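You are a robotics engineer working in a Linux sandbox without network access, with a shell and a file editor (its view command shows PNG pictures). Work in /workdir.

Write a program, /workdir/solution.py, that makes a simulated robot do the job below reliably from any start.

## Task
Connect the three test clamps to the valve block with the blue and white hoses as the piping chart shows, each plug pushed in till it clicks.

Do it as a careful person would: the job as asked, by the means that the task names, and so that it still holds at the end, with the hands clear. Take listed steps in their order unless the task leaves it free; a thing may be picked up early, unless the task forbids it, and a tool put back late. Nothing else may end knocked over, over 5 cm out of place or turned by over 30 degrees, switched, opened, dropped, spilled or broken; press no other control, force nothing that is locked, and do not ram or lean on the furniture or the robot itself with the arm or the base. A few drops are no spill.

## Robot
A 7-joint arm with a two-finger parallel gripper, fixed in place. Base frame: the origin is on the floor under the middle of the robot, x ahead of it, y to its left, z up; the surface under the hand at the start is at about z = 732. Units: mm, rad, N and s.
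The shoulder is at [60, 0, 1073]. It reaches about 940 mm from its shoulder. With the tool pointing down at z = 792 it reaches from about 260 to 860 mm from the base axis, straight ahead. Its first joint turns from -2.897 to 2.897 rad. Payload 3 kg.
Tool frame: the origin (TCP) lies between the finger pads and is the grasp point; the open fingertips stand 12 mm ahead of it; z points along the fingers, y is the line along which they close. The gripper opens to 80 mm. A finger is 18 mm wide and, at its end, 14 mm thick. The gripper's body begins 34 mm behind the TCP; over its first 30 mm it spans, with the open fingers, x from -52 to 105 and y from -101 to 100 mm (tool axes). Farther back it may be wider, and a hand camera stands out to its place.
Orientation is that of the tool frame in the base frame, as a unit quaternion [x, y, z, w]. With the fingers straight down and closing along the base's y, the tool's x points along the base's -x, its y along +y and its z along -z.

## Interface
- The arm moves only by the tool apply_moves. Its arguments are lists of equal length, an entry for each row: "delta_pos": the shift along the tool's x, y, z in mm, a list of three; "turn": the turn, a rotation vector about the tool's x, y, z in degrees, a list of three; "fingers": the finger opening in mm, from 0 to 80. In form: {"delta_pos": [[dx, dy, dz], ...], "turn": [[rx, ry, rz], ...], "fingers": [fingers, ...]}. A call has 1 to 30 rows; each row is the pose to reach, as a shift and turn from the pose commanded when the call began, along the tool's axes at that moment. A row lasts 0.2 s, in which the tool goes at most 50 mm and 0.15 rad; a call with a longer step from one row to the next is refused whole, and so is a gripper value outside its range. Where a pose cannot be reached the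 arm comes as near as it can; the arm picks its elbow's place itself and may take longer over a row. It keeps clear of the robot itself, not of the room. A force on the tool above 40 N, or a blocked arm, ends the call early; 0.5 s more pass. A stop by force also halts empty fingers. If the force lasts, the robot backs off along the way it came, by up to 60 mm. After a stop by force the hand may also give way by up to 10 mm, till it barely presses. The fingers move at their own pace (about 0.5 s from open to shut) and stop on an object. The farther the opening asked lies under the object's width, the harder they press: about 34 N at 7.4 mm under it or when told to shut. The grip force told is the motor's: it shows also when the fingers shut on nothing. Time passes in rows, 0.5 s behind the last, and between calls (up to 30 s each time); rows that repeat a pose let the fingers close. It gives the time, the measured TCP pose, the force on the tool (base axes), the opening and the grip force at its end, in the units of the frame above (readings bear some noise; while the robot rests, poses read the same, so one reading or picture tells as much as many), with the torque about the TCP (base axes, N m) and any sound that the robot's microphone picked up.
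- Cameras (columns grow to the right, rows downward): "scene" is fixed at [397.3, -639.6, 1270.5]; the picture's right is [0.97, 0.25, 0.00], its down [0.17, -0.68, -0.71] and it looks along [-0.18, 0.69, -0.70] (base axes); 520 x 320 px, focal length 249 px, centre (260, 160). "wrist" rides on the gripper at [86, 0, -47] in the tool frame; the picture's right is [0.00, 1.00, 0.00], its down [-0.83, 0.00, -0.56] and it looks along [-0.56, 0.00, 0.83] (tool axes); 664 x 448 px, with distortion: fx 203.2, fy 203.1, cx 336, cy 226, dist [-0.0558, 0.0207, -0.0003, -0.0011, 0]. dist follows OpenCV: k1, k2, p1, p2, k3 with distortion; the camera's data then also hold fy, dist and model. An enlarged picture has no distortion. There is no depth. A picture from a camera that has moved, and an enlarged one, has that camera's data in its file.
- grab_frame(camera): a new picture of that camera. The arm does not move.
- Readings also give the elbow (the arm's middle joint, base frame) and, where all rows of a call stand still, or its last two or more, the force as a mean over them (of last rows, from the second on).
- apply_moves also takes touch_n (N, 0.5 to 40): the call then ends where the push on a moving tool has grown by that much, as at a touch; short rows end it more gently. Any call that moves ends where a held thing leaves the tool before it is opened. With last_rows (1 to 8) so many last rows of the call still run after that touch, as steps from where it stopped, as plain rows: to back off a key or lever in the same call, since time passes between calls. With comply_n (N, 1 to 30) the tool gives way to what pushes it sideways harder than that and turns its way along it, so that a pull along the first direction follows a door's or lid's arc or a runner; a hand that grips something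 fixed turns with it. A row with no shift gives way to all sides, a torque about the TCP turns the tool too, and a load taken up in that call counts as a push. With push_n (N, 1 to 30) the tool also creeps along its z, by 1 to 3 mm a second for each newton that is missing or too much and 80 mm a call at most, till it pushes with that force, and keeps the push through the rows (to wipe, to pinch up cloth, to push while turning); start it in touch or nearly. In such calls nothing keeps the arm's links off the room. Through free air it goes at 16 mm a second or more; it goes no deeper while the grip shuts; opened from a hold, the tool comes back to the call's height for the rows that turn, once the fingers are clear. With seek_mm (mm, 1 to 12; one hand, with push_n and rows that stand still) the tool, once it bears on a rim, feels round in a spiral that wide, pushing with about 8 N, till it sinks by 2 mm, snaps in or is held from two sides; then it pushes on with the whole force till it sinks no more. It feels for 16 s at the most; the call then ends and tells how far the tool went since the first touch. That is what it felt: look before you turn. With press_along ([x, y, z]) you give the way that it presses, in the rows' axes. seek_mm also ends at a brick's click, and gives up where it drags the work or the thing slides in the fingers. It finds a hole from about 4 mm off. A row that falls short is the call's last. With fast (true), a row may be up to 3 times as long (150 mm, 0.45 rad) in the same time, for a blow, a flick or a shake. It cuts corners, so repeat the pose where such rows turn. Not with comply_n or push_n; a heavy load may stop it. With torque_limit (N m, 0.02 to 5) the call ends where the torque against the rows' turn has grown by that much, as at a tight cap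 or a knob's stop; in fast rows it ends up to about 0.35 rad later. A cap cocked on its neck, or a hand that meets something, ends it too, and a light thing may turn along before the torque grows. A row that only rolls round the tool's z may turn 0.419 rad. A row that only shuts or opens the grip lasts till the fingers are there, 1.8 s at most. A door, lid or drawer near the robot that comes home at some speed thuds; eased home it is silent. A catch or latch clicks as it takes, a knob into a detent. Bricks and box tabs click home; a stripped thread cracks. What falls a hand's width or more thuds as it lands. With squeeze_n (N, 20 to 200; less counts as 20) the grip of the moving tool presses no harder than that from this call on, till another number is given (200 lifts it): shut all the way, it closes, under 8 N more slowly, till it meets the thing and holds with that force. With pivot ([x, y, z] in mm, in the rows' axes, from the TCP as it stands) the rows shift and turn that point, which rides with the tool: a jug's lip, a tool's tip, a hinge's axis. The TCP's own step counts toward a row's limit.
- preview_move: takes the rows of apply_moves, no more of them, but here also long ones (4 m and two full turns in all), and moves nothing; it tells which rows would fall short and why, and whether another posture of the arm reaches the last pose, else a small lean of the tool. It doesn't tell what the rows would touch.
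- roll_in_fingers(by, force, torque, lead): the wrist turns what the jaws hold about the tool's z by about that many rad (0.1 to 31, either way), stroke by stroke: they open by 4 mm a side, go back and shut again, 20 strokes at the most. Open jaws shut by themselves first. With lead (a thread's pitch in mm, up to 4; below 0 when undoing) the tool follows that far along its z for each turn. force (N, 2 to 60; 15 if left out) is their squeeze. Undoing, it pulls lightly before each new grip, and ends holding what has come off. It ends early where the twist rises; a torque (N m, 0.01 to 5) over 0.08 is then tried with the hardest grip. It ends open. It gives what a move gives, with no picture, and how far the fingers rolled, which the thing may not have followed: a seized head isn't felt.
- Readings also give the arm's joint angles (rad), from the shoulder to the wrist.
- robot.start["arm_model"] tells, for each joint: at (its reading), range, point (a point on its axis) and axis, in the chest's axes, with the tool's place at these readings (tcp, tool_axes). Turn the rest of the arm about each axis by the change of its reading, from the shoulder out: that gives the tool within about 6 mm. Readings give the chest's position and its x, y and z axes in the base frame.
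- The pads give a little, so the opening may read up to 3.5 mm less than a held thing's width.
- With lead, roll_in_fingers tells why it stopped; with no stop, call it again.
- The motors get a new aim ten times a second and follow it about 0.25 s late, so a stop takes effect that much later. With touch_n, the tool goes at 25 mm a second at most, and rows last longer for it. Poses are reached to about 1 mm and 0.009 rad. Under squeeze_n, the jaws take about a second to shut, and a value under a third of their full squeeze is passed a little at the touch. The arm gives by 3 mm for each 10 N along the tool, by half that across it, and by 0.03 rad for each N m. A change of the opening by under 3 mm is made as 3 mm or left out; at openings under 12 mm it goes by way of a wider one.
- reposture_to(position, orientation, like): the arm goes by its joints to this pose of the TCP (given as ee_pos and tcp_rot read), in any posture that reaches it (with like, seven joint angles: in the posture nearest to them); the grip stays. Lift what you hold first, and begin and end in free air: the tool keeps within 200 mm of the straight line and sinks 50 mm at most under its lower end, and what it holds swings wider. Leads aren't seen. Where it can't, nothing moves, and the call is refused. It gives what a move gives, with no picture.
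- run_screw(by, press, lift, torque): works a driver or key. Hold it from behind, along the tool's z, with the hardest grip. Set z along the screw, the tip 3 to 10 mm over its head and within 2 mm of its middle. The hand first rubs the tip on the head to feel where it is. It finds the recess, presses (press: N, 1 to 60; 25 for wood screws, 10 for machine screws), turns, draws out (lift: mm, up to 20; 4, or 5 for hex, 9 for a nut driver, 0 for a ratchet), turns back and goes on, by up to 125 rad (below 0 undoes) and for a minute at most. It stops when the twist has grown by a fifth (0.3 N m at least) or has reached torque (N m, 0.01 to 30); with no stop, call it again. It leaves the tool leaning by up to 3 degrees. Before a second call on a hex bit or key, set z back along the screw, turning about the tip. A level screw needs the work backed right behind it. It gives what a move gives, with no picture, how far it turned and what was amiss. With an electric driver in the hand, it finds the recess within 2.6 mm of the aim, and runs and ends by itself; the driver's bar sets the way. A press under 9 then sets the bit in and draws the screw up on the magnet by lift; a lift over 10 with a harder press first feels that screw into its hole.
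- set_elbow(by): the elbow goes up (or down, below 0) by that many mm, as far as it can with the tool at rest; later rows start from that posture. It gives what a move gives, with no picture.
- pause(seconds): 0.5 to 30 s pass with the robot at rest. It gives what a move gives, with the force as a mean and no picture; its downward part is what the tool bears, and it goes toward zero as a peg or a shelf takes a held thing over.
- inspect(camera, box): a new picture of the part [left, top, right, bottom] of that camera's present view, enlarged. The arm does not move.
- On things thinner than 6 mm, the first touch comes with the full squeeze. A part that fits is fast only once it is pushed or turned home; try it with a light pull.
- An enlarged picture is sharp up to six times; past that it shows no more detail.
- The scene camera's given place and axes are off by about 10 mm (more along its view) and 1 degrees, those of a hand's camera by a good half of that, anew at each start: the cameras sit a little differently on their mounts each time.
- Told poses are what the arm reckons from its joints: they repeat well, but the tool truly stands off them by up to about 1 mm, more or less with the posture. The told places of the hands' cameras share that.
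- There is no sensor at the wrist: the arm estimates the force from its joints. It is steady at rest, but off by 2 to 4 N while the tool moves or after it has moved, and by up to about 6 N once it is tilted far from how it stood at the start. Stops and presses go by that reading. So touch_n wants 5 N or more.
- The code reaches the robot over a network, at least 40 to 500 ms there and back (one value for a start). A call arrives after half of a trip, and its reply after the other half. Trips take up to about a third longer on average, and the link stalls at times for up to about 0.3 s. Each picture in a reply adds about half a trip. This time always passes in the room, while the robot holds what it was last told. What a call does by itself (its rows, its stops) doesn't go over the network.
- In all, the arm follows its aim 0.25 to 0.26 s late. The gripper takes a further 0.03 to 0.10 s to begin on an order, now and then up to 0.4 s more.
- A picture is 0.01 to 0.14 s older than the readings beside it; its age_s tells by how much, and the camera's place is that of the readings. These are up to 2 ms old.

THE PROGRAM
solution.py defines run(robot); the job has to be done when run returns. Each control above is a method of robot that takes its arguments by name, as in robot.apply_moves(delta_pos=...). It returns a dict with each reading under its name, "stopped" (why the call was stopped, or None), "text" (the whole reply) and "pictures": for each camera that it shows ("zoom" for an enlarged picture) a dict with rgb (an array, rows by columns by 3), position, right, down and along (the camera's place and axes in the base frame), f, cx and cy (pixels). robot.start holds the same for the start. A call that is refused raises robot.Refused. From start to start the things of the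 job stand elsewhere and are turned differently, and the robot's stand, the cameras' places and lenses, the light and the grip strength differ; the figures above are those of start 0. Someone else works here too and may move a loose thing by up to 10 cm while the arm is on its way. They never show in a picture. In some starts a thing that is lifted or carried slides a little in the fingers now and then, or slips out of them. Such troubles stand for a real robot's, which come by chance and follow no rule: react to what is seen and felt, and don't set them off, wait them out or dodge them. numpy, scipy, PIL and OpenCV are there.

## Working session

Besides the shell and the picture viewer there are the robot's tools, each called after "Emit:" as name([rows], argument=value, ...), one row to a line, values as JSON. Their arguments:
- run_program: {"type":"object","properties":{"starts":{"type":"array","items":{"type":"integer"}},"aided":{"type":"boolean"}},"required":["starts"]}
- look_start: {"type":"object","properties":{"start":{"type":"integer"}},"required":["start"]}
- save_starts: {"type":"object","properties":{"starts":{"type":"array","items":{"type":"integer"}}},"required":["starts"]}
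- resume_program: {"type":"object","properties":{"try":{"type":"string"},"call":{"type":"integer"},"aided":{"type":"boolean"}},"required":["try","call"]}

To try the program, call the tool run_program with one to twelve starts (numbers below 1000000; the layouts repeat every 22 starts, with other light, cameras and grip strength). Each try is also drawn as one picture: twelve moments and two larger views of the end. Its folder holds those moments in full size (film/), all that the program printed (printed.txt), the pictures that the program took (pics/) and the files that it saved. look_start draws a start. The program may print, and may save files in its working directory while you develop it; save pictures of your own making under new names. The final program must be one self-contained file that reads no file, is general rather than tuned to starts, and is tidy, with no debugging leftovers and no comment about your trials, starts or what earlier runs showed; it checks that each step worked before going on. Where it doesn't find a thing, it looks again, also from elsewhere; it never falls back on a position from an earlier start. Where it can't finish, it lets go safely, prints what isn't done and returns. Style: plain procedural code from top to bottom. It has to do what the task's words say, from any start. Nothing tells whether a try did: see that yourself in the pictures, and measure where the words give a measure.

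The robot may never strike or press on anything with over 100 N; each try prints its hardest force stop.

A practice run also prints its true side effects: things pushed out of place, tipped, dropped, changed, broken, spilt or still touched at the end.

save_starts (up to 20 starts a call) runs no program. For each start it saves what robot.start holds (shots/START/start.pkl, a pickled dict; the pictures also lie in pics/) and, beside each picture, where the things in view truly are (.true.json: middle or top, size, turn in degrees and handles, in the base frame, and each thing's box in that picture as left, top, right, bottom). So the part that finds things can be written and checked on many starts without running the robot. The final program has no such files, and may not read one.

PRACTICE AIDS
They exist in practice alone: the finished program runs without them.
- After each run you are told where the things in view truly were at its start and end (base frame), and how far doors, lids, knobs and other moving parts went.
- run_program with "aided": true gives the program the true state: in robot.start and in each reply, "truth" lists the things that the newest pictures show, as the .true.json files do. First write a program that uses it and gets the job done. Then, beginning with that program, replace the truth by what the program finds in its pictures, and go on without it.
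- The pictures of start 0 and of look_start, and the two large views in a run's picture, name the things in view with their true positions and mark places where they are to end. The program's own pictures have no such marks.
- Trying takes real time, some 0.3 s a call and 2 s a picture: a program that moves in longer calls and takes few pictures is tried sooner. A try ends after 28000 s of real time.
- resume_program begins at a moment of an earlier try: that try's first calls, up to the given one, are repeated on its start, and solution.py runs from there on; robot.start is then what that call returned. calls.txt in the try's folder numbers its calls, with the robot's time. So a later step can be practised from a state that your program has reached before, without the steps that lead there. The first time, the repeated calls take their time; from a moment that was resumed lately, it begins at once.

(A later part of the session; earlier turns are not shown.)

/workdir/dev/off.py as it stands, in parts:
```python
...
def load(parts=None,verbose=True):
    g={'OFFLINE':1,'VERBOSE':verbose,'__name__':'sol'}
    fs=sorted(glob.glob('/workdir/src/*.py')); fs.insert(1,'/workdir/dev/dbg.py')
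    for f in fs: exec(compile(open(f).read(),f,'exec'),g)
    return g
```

Emit:
run_program(starts=[0,1,2,3,4,5,6,7,8,9,10,11], aided=true)

```text
start 0: the program ran to its end; ended at 29 s after 19 calls; force stops 0; side effects: none; picture: runs/015_start0/film.png
truly, at the start (base frame, mm): blue test hose middle [443.0, 248.0, 724.0]; blue hose plug middle [557.0, 248.0, 728.0], turned 170.0 degrees; blue hose plug middle [549.0, 207.0, 728.0], turned 170.0 degrees; blue test hose middle [443.0, 411.0, 725.0]; blue hose plug middle [542.0, 467.0, 728.0], turned -162.0 degrees; blue hose plug middle [554.0, 429.0, 729.0], turned -62.0 degrees; blue test hose middle [706.0, -250.0, 729.0]; blue hose plug middle [807.0, -201.0, 728.0], turned 162.0 degrees; blue hose plug middle [793.0, -241.0, 728.0], turned 156.0 degrees; white test hose middle [575.0, 394.0, 724.0]; white hose plug middle [677.0, 344.0, 728.0], turned 144.0 degrees; white hose plug middle [652.0, 310.0, 728.0], turned 144.0 degrees; white test hose middle [579.0, -260.0, 724.0]; white hose plug middle [688.0, -227.0, 728.0], turned -172.0 degrees; white hose plug middle [692.0, -268.0, 728.0], turned -176.0 degrees; white test hose middle [641.0, -385.0, 724.0]
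truly, at the end (base frame, mm): blue test hose middle [443.0, 248.0, 724.0]; blue hose plug middle [557.0, 248.0, 728.0], turned 170.0 degrees; blue hose plug middle [549.0, 207.0, 728.0], turned 170.0 degrees; blue test hose middle [443.0, 411.0, 725.0]; blue hose plug middle [542.0, 467.0, 728.0], turned -162.0 degrees; blue hose plug middle [554.0, 429.0, 729.0], turned -62.0 degrees; blue test hose middle [706.0, -250.0, 729.0]; blue hose plug middle [807.0, -201.0, 728.0], turned 162.0 degrees; blue hose plug middle [793.0, -241.0, 728.0], turned 156.0 degrees; white test hose middle [575.0, 394.0, 724.0]; white hose plug middle [677.0, 344.0, 728.0], turned 144.0 degrees; white hose plug middle [652.0, 310.0, 728.0], turned 144.0 degrees; white test hose middle [579.0, -260.0, 724.0]; white hose plug middle [688.0, -227.0, 728.0], turned -172.0 degrees; white hose plug middle [692.0, -268.0, 728.0], turned -176.0 degrees; white test hose middle [641.0, -385.0, 724.0]

start 1: the program ran to its end; ended at 33 s after 19 calls; force stops 0; side effects: none; picture: runs/015_start1/film.png
truly, at the start (base frame, mm): blue test hose middle [533.0, 273.0, 724.0]; blue hose plug middle [629.0, 323.0, 728.0], turned -152.0 degrees; blue hose plug middle [649.0, 286.0, 728.0], turned -153.0 degrees; blue test hose middle [666.0, 507.0, 724.0]; blue hose plug middle [779.0, 498.0, 728.0], turned 165.0 degrees; blue hose plug middle [768.0, 458.0, 728.0], turned 165.0 degrees; blue test hose middle [686.0, -237.0, 724.0]; blue hose plug middle [797.0, -261.0, 728.0], turned 157.0 degrees; blue hose plug middle [780.0, -300.0, 728.0], turned 157.0 degrees; white test hose middle [692.0, 374.0, 724.0]; white hose plug middle [805.0, 364.0, 728.0],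 turned 164.0 degrees; white hose plug middle [793.0, 323.0, 728.0], turned 164.0 degrees; white test hose middle [600.0, -161.0, 724.0]; white hose plug middle [717.0, -153.0, 728.0], turned 158.0 degrees; white hose plug middle [701.0, -192.0, 728.0], turned 156.0 degrees; white test hose middle [618.0, -323.0, 724.0]
truly, at the end (base frame, mm): blue test hose middle [533.0, 273.0, 724.0]; blue hose plug middle [629.0, 323.0, 728.0], turned -152.0 degrees; blue hose plug middle [649.0, 286.0, 728.0], turned -153.0 degrees; blue test hose middle [666.0, 507.0, 724.0]; blue hose plug middle [779.0, 498.0, 728.0], turned 165.0 degrees; blue hose plug middle [768.0, 458.0, 728.0], turned 165.0 degrees; blue test hose middle [686.0, -237.0, 724.0]; blue hose plug middle [797.0, -261.0, 728.0], turned 157.0 degrees; blue hose plug middle [780.0, -300.0, 728.0], turned 157.0 degrees; white test hose middle [692.0, 374.0, 724.0]; white hose plug middle [805.0, 364.0, 728.0], turned 164.0 degrees; white hose plug middle [793.0, 323.0, 728.0], turned 164.0 degrees; white test hose middle [600.0, -161.0, 724.0]; white hose plug middle [717.0, -153.0, 728.0], turned 158.0 degrees; white hose plug middle [701.0, -192.0, 728.0], turned 156.0 degrees; white test hose middle [618.0, -323.0, 724.0]

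start 2: the program ran to its end; ended at 31 s after 19 calls; force stops 0; side effects: none; picture: runs/015_start2/film.png
truly, at the start (base frame, mm): blue test hose middle [175.0, 673.0, 732.0]; blue hose plug middle [258.0, 747.0, 728.0], turned -149.0 degrees; blue hose plug middle [280.0, 711.0, 728.0], turned -150.0 degrees; blue test hose middle [152.0, 751.0, 724.0]; blue test hose middle [519.0, 193.0, 724.0]; blue hose plug middle [573.0, 293.0, 728.0], turned -129.0 degrees; blue hose plug middle [605.0, 267.0, 728.0], turned -130.0 degrees; white test hose middle [108.0, 609.0, 724.0]; white test hose middle [394.0, 218.0, 724.0]; white hose plug middle [481.0, 294.0, 728.0], turned -157.0 degrees; white hose plug middle [498.0, 255.0, 728.0], turned -157.0 degrees; white test hose middle [611.0, 225.0, 724.0]; white hose plug middle [688.0, 313.0, 728.0], turned -165.0 degrees; white hose plug middle [698.0, 272.0, 728.0], turned -168.0 degrees; piping chart middle [565.0, 561.0, 853.0], turned -37.0 degrees
truly, at the end (base frame, mm): blue test hose middle [175.0, 673.0, 732.0]; blue hose plug middle [258.0, 747.0, 728.0], turned -149.0 degrees; blue hose plug middle [280.0, 711.0, 728.0], turned -150.0 degrees; blue test hose middle [152.0, 751.0, 724.0]; blue hose plug middle [227.0, 836.0, 728.0], turned -142.0 degrees; blue hose plug middle [253.0, 803.0, 728.0], turned -142.0 degrees; blue test hose middle [519.0, 193.0, 724.0]; blue hose plug middle [573.0, 293.0, 728.0], turned -129.0 degrees; blue hose plug middle [605.0, 267.0, 728.0], turned -130.0 degrees; white test hose middle [108.0, 609.0, 724.0]; white hose plug middle [166.0, 706.0, 728.0], turned -132.0 degrees; white hose plug middle [197.0, 678.0, 728.0], turned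 -131.0 degrees; white test hose middle [394.0, 218.0, 724.0]; white hose plug middle [481.0, 294.0, 728.0], turned -157.0 degrees; white hose plug middle [498.0, 255.0, 728.0], turned -157.0 degrees; white test hose middle [611.0, 225.0, 724.0]

start 3: the program ran to its end; ended at 32 s after 19 calls; force stops 0; side effects: none; picture: runs/015_start3/film.png
truly, at the start (base frame, mm): blue test hose middle [317.0, 574.0, 724.0]; blue hose plug middle [376.0, 669.0, 728.0], turned -138.0 degrees; blue hose plug middle [409.0, 643.0, 728.0], turned -131.0 degrees; blue test hose middle [60.0, 648.0, 724.0]; blue hose plug middle [143.0, 726.0, 728.0], turned -148.0 degrees; blue hose plug middle [165.0, 690.0, 728.0], turned -148.0 degrees; blue test hose middle [653.0, 98.0, 724.0]; blue hose plug middle [712.0, 195.0, 728.0], turned -132.0 degrees; blue hose plug middle [743.0, 167.0, 728.0], turned -132.0 degrees; white test hose middle [274.0, 519.0, 728.0]; white hose plug middle [348.0, 608.0, 728.0], turned -32.0 degrees; white hose plug middle [371.0, 574.0, 728.0], turned 40.0 degrees; white test hose middle [558.0, 168.0, 724.0]; white hose plug middle [632.0, 253.0, 728.0], turned -142.0 degrees; white hose plug middle [658.0, 220.0, 728.0], turned -142.0 degrees; white test hose middle [743.0, -32.0, 724.0]
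truly, at the end (base frame, mm): blue test hose middle [317.0, 574.0, 724.0]; blue hose plug middle [376.0, 669.0, 728.0], turned -138.0 degrees; blue hose plug middle [409.0, 643.0, 728.0], turned -131.0 degrees; blue test hose middle [60.0, 648.0, 724.0]; blue hose plug middle [143.0, 726.0, 728.0], turned -148.0 degrees; blue hose plug middle [165.0, 690.0, 728.0], turned -148.0 degrees; blue test hose middle [653.0, 98.0, 724.0]; blue hose plug middle [712.0, 195.0, 728.0], turned -132.0 degrees; blue hose plug middle [743.0, 167.0, 728.0], turned -132.0 degrees; white test hose middle [274.0, 519.0, 728.0]; white hose plug middle [348.0, 608.0, 728.0], turned -32.0 degrees; white hose plug middle [371.0, 574.0, 728.0], turned 40.0 degrees; white test hose middle [558.0, 168.0, 724.0]; white hose plug middle [632.0, 253.0, 728.0], turned -142.0 degrees; white hose plug middle [658.0, 220.0, 728.0], turned -142.0 degrees; white test hose middle [743.0, -32.0, 724.0]

start 4: the program ran to its end; ended at 32 s after 19 calls; force stops 0; side effects: none; picture: runs/015_start4/film.png
truly, at the start (base frame, mm): blue test hose middle [420.0, 295.0, 724.0]; blue hose plug middle [531.0, 320.0, 728.0], turned -178.0 degrees; blue hose plug middle [532.0, 278.0, 728.0], turned -178.0 degrees; blue test hose middle [282.0, 491.0, 724.0]; blue hose plug middle [396.0, 483.0, 728.0], turned 165.0 degrees; blue hose plug middle [385.0, 442.0, 728.0], turned 165.0 degrees; blue test hose middle [394.0, -277.0, 724.0]; blue hose plug middle [507.0, -263.0, 728.0], turned 177.0 degrees; blue hose plug middle [505.0, -305.0, 728.0], turned 177.0 degrees; white test hose middle [493.0, 380.0, 724.0]; white hose plug middle [607.0, 384.0, 728.0], turned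 171.0 degrees; white hose plug middle [600.0, 342.0, 728.0], turned 171.0 degrees; white test hose middle [317.0, -169.0, 724.0]; white hose plug middle [434.0, -177.0, 728.0], turned 152.0 degrees; white hose plug middle [414.0, -213.0, 728.0], turned 151.0 degrees; white test hose middle [390.0, -410.0, 724.0]
truly, at the end (base frame, mm): blue test hose middle [420.0, 295.0, 724.0]; blue hose plug middle [531.0, 320.0, 728.0], turned -178.0 degrees; blue hose plug middle [532.0, 278.0, 728.0], turned -178.0 degrees; blue test hose middle [282.0, 491.0, 724.0]; blue hose plug middle [396.0, 483.0, 728.0], turned 165.0 degrees; blue hose plug middle [385.0, 442.0, 728.0], turned 165.0 degrees; blue test hose middle [394.0, -277.0, 724.0]; blue hose plug middle [507.0, -263.0, 728.0], turned 177.0 degrees; blue hose plug middle [505.0, -305.0, 728.0], turned 177.0 degrees; white test hose middle [493.0, 380.0, 724.0]; white hose plug middle [607.0, 384.0, 728.0], turned 171.0 degrees; white hose plug middle [600.0, 342.0, 728.0], turned 171.0 degrees; white test hose middle [317.0, -169.0, 724.0]; white hose plug middle [434.0, -177.0, 728.0], turned 152.0 degrees; white hose plug middle [414.0, -213.0, 728.0], turned 151.0 degrees; white test hose middle [390.0, -410.0, 724.0]

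start 5: the program ran to its end; ended at 29 s after 19 calls; force stops 0; side effects: none; picture: runs/015_start5/film.png
truly, at the start (base frame, mm): blue test hose middle [523.0, 298.0, 724.0]; blue hose plug middle [577.0, 259.0, 728.0], turned -161.0 degrees; blue hose plug middle [587.0, 218.0, 728.0], turned -168.0 degrees; blue test hose middle [362.0, 516.0, 724.0]; blue hose plug middle [468.0, 557.0, 728.0], turned -170.0 degrees; blue hose plug middle [475.0, 515.0, 728.0], turned -171.0 degrees; blue test hose middle [344.0, -205.0, 724.0]; blue hose plug middle [457.0, -208.0, 728.0], turned 168.0 degrees; blue hose plug middle [449.0, -249.0, 728.0], turned 168.0 degrees; white test hose middle [471.0, 469.0, 724.0]; white hose plug middle [587.0, 451.0, 728.0], turned 142.0 degrees; white hose plug middle [561.0, 418.0, 728.0], turned 141.0 degrees; white test hose middle [474.0, -103.0, 724.0]; white hose plug middle [583.0, -76.0, 728.0], turned 152.0 degrees; white hose plug middle [562.0, -112.0, 728.0], turned 148.0 degrees; white test hose middle [326.0, -391.0, 724.0]
truly, at the end (base frame, mm): blue test hose middle [523.0, 298.0, 724.0]; blue hose plug middle [577.0, 259.0, 728.0], turned -161.0 degrees; blue hose plug middle [587.0, 218.0, 728.0], turned -168.0 degrees; blue test hose middle [362.0, 516.0, 724.0]; blue hose plug middle [468.0, 557.0, 728.0], turned -170.0 degrees; blue hose plug middle [475.0, 515.0, 728.0], turned -171.0 degrees; blue test hose middle [344.0, -205.0, 724.0]; blue hose plug middle [457.0, -208.0, 728.0], turned 168.0 degrees; blue hose plug middle [449.0, -249.0, 728.0], turned 168.0 degrees; white test hose middle [471.0, 469.0, 724.0]; white hose plug middle [587.0, 451.0, 728.0],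 turned 142.0 degrees; white hose plug middle [561.0, 418.0, 728.0], turned 141.0 degrees; white test hose middle [474.0, -103.0, 724.0]; white hose plug middle [583.0, -76.0, 728.0], turned 152.0 degrees; white hose plug middle [562.0, -112.0, 728.0], turned 148.0 degrees; white test hose middle [326.0, -391.0, 724.0]

start 6: the program ran to its end; ended at 29 s after 19 calls; force stops 0; side effects: none; picture: runs/015_start6/film.png
truly, at the start (base frame, mm): blue test hose middle [334.0, 274.0, 724.0]; blue hose plug middle [440.0, 313.0, 728.0], turned -170.0 degrees; blue hose plug middle [447.0, 272.0, 728.0], turned -170.0 degrees; blue test hose middle [514.0, 439.0, 724.0]; blue hose plug middle [621.0, 477.0, 728.0], turned -171.0 degrees; blue hose plug middle [628.0, 436.0, 728.0], turned -171.0 degrees; blue test hose middle [472.0, -237.0, 726.0]; blue hose plug middle [584.0, -246.0, 728.0], turned 163.0 degrees; blue hose plug middle [574.0, -287.0, 728.0], turned 166.0 degrees; white test hose middle [545.0, 361.0, 724.0]; white hose plug middle [659.0, 355.0, 728.0], turned 166.0 degrees; white hose plug middle [649.0, 314.0, 728.0], turned 166.0 degrees; white test hose middle [450.0, -174.0, 729.0]; white hose plug middle [562.0, -153.0, 728.0], turned 162.0 degrees; white hose plug middle [542.0, -190.0, 728.0], turned 147.0 degrees; white test hose middle [445.0, -412.0, 724.0]
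truly, at the end (base frame, mm): blue test hose middle [334.0, 274.0, 724.0]; blue hose plug middle [440.0, 313.0, 728.0], turned -170.0 degrees; blue hose plug middle [447.0, 272.0, 728.0], turned -170.0 degrees; blue test hose middle [514.0, 439.0, 724.0]; blue hose plug middle [621.0, 477.0, 728.0], turned -171.0 degrees; blue hose plug middle [628.0, 436.0, 728.0], turned -171.0 degrees; blue test hose middle [472.0, -237.0, 726.0]; blue hose plug middle [584.0, -246.0, 728.0], turned 163.0 degrees; blue hose plug middle [574.0, -287.0, 728.0], turned 166.0 degrees; white test hose middle [545.0, 361.0, 724.0]; white hose plug middle [659.0, 355.0, 728.0], turned 166.0 degrees; white hose plug middle [649.0, 314.0, 728.0], turned 166.0 degrees; white test hose middle [450.0, -174.0, 729.0]; white hose plug middle [562.0, -153.0, 728.0], turned 162.0 degrees; white hose plug middle [542.0, -190.0, 728.0], turned 147.0 degrees; white test hose middle [445.0, -412.0, 724.0]

start 7: the program ran to its end; ended at 31 s after 19 calls; force stops 0; side effects: none; picture: runs/015_start7/film.png
truly, at the start (base frame, mm): blue test hose middle [212.0, 630.0, 732.0]; blue hose plug middle [319.0, 652.0, 728.0], turned -166.0 degrees; blue hose plug middle [326.0, 610.0, 728.0], turned -168.0 degrees; blue test hose middle [-103.0, 735.0, 724.0]; blue hose plug middle [-13.0, 805.0, 728.0], turned -153.0 degrees; blue hose plug middle [6.0, 768.0, 728.0], turned -153.0 degrees; blue test hose middle [502.0, 322.0, 724.0]; blue hose plug middle [545.0, 430.0, 728.0], turned -139.0 degrees; blue hose plug middle [573.0, 399.0, 728.0], turned -139.0 degrees; white test hose middle [135.0, 600.0, 724.0]; white hose plug middle [172.0, 707.0, 728.0],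 turned -120.0 degrees; white hose plug middle [208.0, 686.0, 728.0], turned -121.0 degrees; white test hose middle [355.0, 199.0, 724.0]; white hose plug middle [437.0, 282.0, 728.0], turned -170.0 degrees; white hose plug middle [447.0, 241.0, 728.0], turned -167.0 degrees; white test hose middle [610.0, 194.0, 724.0]
truly, at the end (base frame, mm): blue test hose middle [212.0, 630.0, 732.0]; blue hose plug middle [319.0, 652.0, 728.0], turned -166.0 degrees; blue hose plug middle [326.0, 610.0, 728.0], turned -168.0 degrees; blue test hose middle [-103.0, 735.0, 724.0]; blue hose plug middle [-13.0, 805.0, 728.0], turned -153.0 degrees; blue hose plug middle [6.0, 768.0, 728.0], turned -153.0 degrees; blue test hose middle [502.0, 322.0, 724.0]; blue hose plug middle [545.0, 430.0, 728.0], turned -139.0 degrees; blue hose plug middle [573.0, 399.0, 728.0], turned -139.0 degrees; white test hose middle [135.0, 600.0, 724.0]; white hose plug middle [172.0, 707.0, 728.0], turned -120.0 degrees; white hose plug middle [208.0, 686.0, 728.0], turned -121.0 degrees; white test hose middle [355.0, 199.0, 724.0]; white hose plug middle [437.0, 282.0, 728.0], turned -170.0 degrees; white hose plug middle [447.0, 241.0, 728.0], turned -167.0 degrees; white test hose middle [610.0, 194.0, 724.0]

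start 8: the program ran to its end; ended at 39 s after 19 calls; force stops 0; side effects: none; picture: runs/015_start8/film.png
truly, at the start (base frame, mm): blue test hose middle [584.0, 231.0, 724.0]; blue hose plug middle [696.0, 247.0, 728.0], turned 177.0 degrees; blue hose plug middle [694.0, 205.0, 728.0], turned 177.0 degrees; blue test hose middle [626.0, 410.0, 724.0]; blue hose plug middle [734.0, 442.0, 728.0], turned -174.0 degrees; blue hose plug middle [739.0, 401.0, 728.0], turned -174.0 degrees; blue test hose middle [611.0, -312.0, 726.0]; blue hose plug middle [720.0, -288.0, 728.0], turned 2.0 degrees; blue hose plug middle [725.0, -329.0, 728.0], turned -179.0 degrees; white test hose middle [564.0, 318.0, 724.0]; white hose plug middle [676.0, 345.0, 728.0], turned -175.0 degrees; white hose plug middle [674.0, 308.0, 728.0], turned -177.0 degrees; white test hose middle [622.0, -259.0, 726.0]; white hose plug middle [721.0, -202.0, 728.0], turned -161.0 degrees; white hose plug middle [734.0, -242.0, 728.0], turned -157.0 degrees; white test hose middle [713.0, -456.0, 724.0]
truly, at the end (base frame, mm): blue test hose middle [584.0, 231.0, 724.0]; blue hose plug middle [696.0, 247.0, 728.0], turned 177.0 degrees; blue hose plug middle [694.0, 205.0, 728.0], turned 177.0 degrees; blue test hose middle [626.0, 410.0, 724.0]; blue hose plug middle [734.0, 442.0, 728.0], turned -174.0 degrees; blue hose plug middle [739.0, 401.0, 728.0], turned -174.0 degrees; blue test hose middle [611.0, -312.0, 726.0]; blue hose plug middle [720.0, -288.0, 728.0], turned 2.0 degrees; blue hose plug middle [725.0, -329.0, 728.0], turned -179.0 degrees; white test hose middle [564.0, 318.0, 724.0]; white hose plug middle [676.0, 345.0, 728.0],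 turned -175.0 degrees; white hose plug middle [674.0, 308.0, 728.0], turned -177.0 degrees; white test hose middle [622.0, -259.0, 726.0]; white hose plug middle [721.0, -202.0, 728.0], turned -161.0 degrees; white hose plug middle [734.0, -242.0, 728.0], turned -157.0 degrees; white test hose middle [713.0, -456.0, 724.0]

start 9: the program ran to its end; ended at 29 s after 19 calls; force stops 0; side effects: none; picture: runs/015_start9/film.png
truly, at the start (base frame, mm): blue test hose middle [424.0, 402.0, 724.0]; blue hose plug middle [537.0, 396.0, 728.0], turned 166.0 degrees; blue hose plug middle [527.0, 356.0, 728.0], turned 166.0 degrees; blue test hose middle [515.0, 527.0, 724.0]; blue hose plug middle [626.0, 528.0, 728.0], turned 175.0 degrees; blue hose plug middle [623.0, 487.0, 728.0], turned 175.0 degrees; blue test hose middle [317.0, -175.0, 724.0]; blue hose plug middle [429.0, -157.0, 728.0], turned 178.0 degrees; blue hose plug middle [428.0, -199.0, 728.0], turned 178.0 degrees; white test hose middle [412.0, 493.0, 724.0]; white hose plug middle [525.0, 485.0, 728.0], turned 165.0 degrees; white hose plug middle [514.0, 444.0, 728.0], turned 165.0 degrees; white test hose middle [373.0, -86.0, 724.0]; white hose plug middle [484.0, -67.0, 728.0], turned 179.0 degrees; white hose plug middle [484.0, -109.0, 728.0], turned 179.0 degrees; white test hose middle [444.0, -299.0, 724.0]
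truly, at the end (base frame, mm): blue test hose middle [424.0, 402.0, 724.0]; blue hose plug middle [537.0, 396.0, 728.0], turned 166.0 degrees; blue hose plug middle [527.0, 356.0, 728.0], turned 166.0 degrees; blue test hose middle [515.0, 527.0, 724.0]; blue hose plug middle [626.0, 528.0, 728.0], turned 175.0 degrees; blue hose plug middle [623.0, 487.0, 728.0], turned 175.0 degrees; blue test hose middle [317.0, -175.0, 724.0]; blue hose plug middle [429.0, -157.0, 728.0], turned 178.0 degrees; blue hose plug middle [428.0, -199.0, 728.0], turned 178.0 degrees; white test hose middle [412.0, 493.0, 724.0]; white hose plug middle [525.0, 485.0, 728.0], turned 165.0 degrees; white hose plug middle [514.0, 444.0, 728.0], turned 165.0 degrees; white test hose middle [373.0, -86.0, 724.0]; white hose plug middle [484.0, -67.0, 728.0], turned 179.0 degrees; white hose plug middle [484.0, -109.0, 728.0], turned 179.0 degrees; white test hose middle [444.0, -299.0, 724.0]

start 10: the program ran to its end; ended at 31 s after 19 calls; force stops 0; side effects: none; picture: runs/015_start10/film.png
truly, at the start (base frame, mm): blue test hose middle [56.0, 576.0, 724.0]; blue hose plug middle [153.0, 635.0, 728.0], turned -159.0 degrees; blue hose plug middle [168.0, 596.0, 728.0], turned -159.0 degrees; blue test hose middle [89.0, 742.0, 724.0]; blue hose plug middle [181.0, 808.0, 728.0], turned -155.0 degrees; blue hose plug middle [199.0, 770.0, 728.0], turned -155.0 degrees; blue test hose middle [546.0, 259.0, 726.0]; blue hose plug middle [628.0, 337.0, 728.0], turned -106.0 degrees; blue hose plug middle [651.0, 303.0, 728.0], turned -141.0 degrees; white test hose middle [0.0, 651.0, 725.0]; white hose plug middle [88.0, 722.0, 728.0], turned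 28.0 degrees; white hose plug middle [108.0, 685.0, 728.0], turned -152.0 degrees; white test hose middle [474.0, 267.0, 726.0]; white hose plug middle [519.0, 350.0, 728.0], turned -154.0 degrees; white hose plug middle [537.0, 313.0, 728.0], turned 160.0 degrees; white test hose middle [665.0, 120.0, 724.0]
truly, at the end (base frame, mm): blue test hose middle [56.0, 576.0, 724.0]; blue hose plug middle [153.0, 635.0, 728.0], turned -159.0 degrees; blue hose plug middle [168.0, 596.0, 728.0], turned -159.0 degrees; blue test hose middle [89.0, 742.0, 724.0]; blue hose plug middle [181.0, 808.0, 728.0], turned -155.0 degrees; blue hose plug middle [199.0, 770.0, 728.0], turned -155.0 degrees; blue test hose middle [546.0, 259.0, 726.0]; blue hose plug middle [628.0, 337.0, 728.0], turned -106.0 degrees; blue hose plug middle [651.0, 303.0, 728.0], turned -141.0 degrees; white test hose middle [0.0, 651.0, 725.0]; white hose plug middle [88.0, 722.0, 728.0], turned 28.0 degrees; white hose plug middle [108.0, 685.0, 728.0], turned -152.0 degrees; white test hose middle [474.0, 267.0, 726.0]; white hose plug middle [519.0, 350.0, 728.0], turned -154.0 degrees; white hose plug middle [537.0, 313.0, 728.0], turned 160.0 degrees; white test hose middle [665.0, 120.0, 724.0]

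start 11: the program ran to its end; ended at 26 s after 19 calls; force stops 0; side effects: none; picture: runs/015_start11/film.png
truly, at the start (base frame, mm): blue test hose middle [286.0, 565.0, 729.0]; blue hose plug middle [389.0, 537.0, 728.0], turned -80.0 degrees; blue test hose middle [21.0, 599.0, 724.0]; blue test hose middle [664.0, 233.0, 724.0]; blue hose plug middle [672.0, 346.0, 728.0], turned -105.0 degrees; blue hose plug middle [713.0, 335.0, 728.0], turned -105.0 degrees; white test hose middle [144.0, 607.0, 724.0]; white test hose middle [480.0, 127.0, 724.0]; white hose plug middle [534.0, 227.0, 728.0], turned -129.0 degrees; white hose plug middle [567.0, 200.0, 728.0], turned -129.0 degrees; white test hose middle [628.0, -49.0, 724.0]; white hose plug middle [671.0, 55.0, 728.0], turned -123.0 degrees; white hose plug middle [706.0, 32.0, 728.0], turned -123.0 degrees
truly, at the end (base frame, mm): blue test hose middle [286.0, 565.0, 729.0]; blue hose plug middle [338.0, 640.0, 728.0], turned -21.0 degrees; blue hose plug middle [389.0, 537.0, 728.0], turned -80.0 degrees; blue test hose middle [21.0, 599.0, 724.0]; blue hose plug middle [35.0, 712.0, 728.0], turned -108.0 degrees; blue hose plug middle [75.0, 699.0, 728.0], turned -108.0 degrees; blue test hose middle [664.0, 233.0, 724.0]; blue hose plug middle [672.0, 346.0, 728.0], turned -105.0 degrees; blue hose plug middle [713.0, 335.0, 728.0], turned -105.0 degrees; white test hose middle [144.0, 607.0, 724.0]; white hose plug middle [240.0, 667.0, 728.0], turned -159.0 degrees; white hose plug middle [255.0, 628.0, 728.0], turned -159.0 degrees; white test hose middle [480.0, 127.0, 724.0]; white hose plug middle [534.0, 227.0, 728.0], turned -129.0 degrees; white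 hose plug middle [567.0, 200.0, 728.0], turned -129.0 degrees; white test hose middle [628.0, -49.0, 724.0]
```

```bash
cd /workdir; for k in 0 1 2 3 4 5 6 7 8 9 10 11; do grep adjust runs/015_start$k/log.txt | tail -1; done; cat > dev/mv.py <<'EOF'
import sys,pickle,cv2,numpy as np,re
out,cols,sc=sys.argv[1],int(sys.argv[2]),float(sys.argv[3]); ims=[]
for f in sys.argv[4:]:
    im=cv2.imread(f) if f.endswith('png') else pickle.load(open(f,'rb'))[0]['rgb'][...,::-1]
    im=cv2.resize(im,None,fx=sc,fy=sc,interpolation=cv2.INTER_AREA if sc<1 else cv2.INTER_CUBIC)
    cv2.putText(im,re.sub(r'.*start|\.p..','',f),(3,14),0,.5,(0,255,255),1); ims.append(im)
h=max(i.shape[0] for i in ims); w=max(i.shape[1] for i in ims)
M=np.zeros((h*-(-len(ims)//cols),w*cols,3),np.uint8)
for k,i in enumerate(ims): M[k//cols*h:k//cols*h+i.shape[0],k%cols*w:k%cols*w+i.shape[1]]=i
cv2.imwrite(out,M)
EOF
python3 dev/mv.py v/a.png 3 0.9 runs/015_start{0,3,5,7,9,10}/v007.pkl runs/015_start{0,7,10}/v008.pkl
```

```text
adjust [11, 12, 12, 12] [555.65  -0.02 720.59   0.3 ] [ 0.31 -3.33  2.88] [-0.23  0.15 -0.22] rms 0.1876709630654472
adjust [11, 12, 12, 8] [604.75  49.62 720.22  -0.01] [ 3.96 -4.3   1.67] [ 0.09  0.42 -0.03] rms 0.11779441830228213
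adjust [10, 12, 12, 10] [286.67 427.85 720.58  44.98] [0.6  3.74 8.16] [ 0.2  -0.18  0.42] rms 0.10686955785138486
adjust [10, 11, 12, 8] [427.22 356.25 720.73  45.08] [-2.64  0.92  0.7 ] [ 0.51 -0.01 -0.48] rms 0.14987767569143493
adjust [11, 10, 12, 7] [405.35  50.56 721.19  -0.18] [ 3.21  5.45 -2.74] [0.32 0.39 1.08] rms 0.155247014379811
adjust [10, 11, 12, 9] [404.63 100.24 720.92  -0.07] [ 2.1   2.63 -7.59] [ 0.04 -0.64 -0.23] rms 0.1508662352802736
adjust [11, 12, 12, 12] [454.46  50.6  721.13  -0.12] [ 1.05 -3.67 -2.16] [-0.7   0.56 -0.02] rms 0.1320698831004413
adjust [11, 12, 12, 12] [286.51 427.86 720.7   45.11] [-5.03  2.06  2.23] [0.31 0.43 0.33] rms 0.10920083675176144
adjust [11, 12, 12, 10] [605.1    0.18 720.92  -0.24] [ 3.61 -5.28  0.59] [-0.35 -0.08  0.56] rms 0.10295853896053155
adjust [10, 8, 12, 4] [404.61 150.13 720.4    0.07] [ 2.89 -0.34  0.23] [-0.06  0.13 -0.04] rms 0.08758724167728105
adjust [9, 4, 10, 3] [321.94 463.79 721.45  45.09] [ 1.62  1.93 -6.72] [-0.26  0.11  0.08] rms 0.14485747173980068
adjust [12, 12, 12, 8] [356.87 357.   720.48  44.66] [-2.18 -9.29  3.4 ] [0.36 0.04 0.27] rms 0.12408118850582568
```

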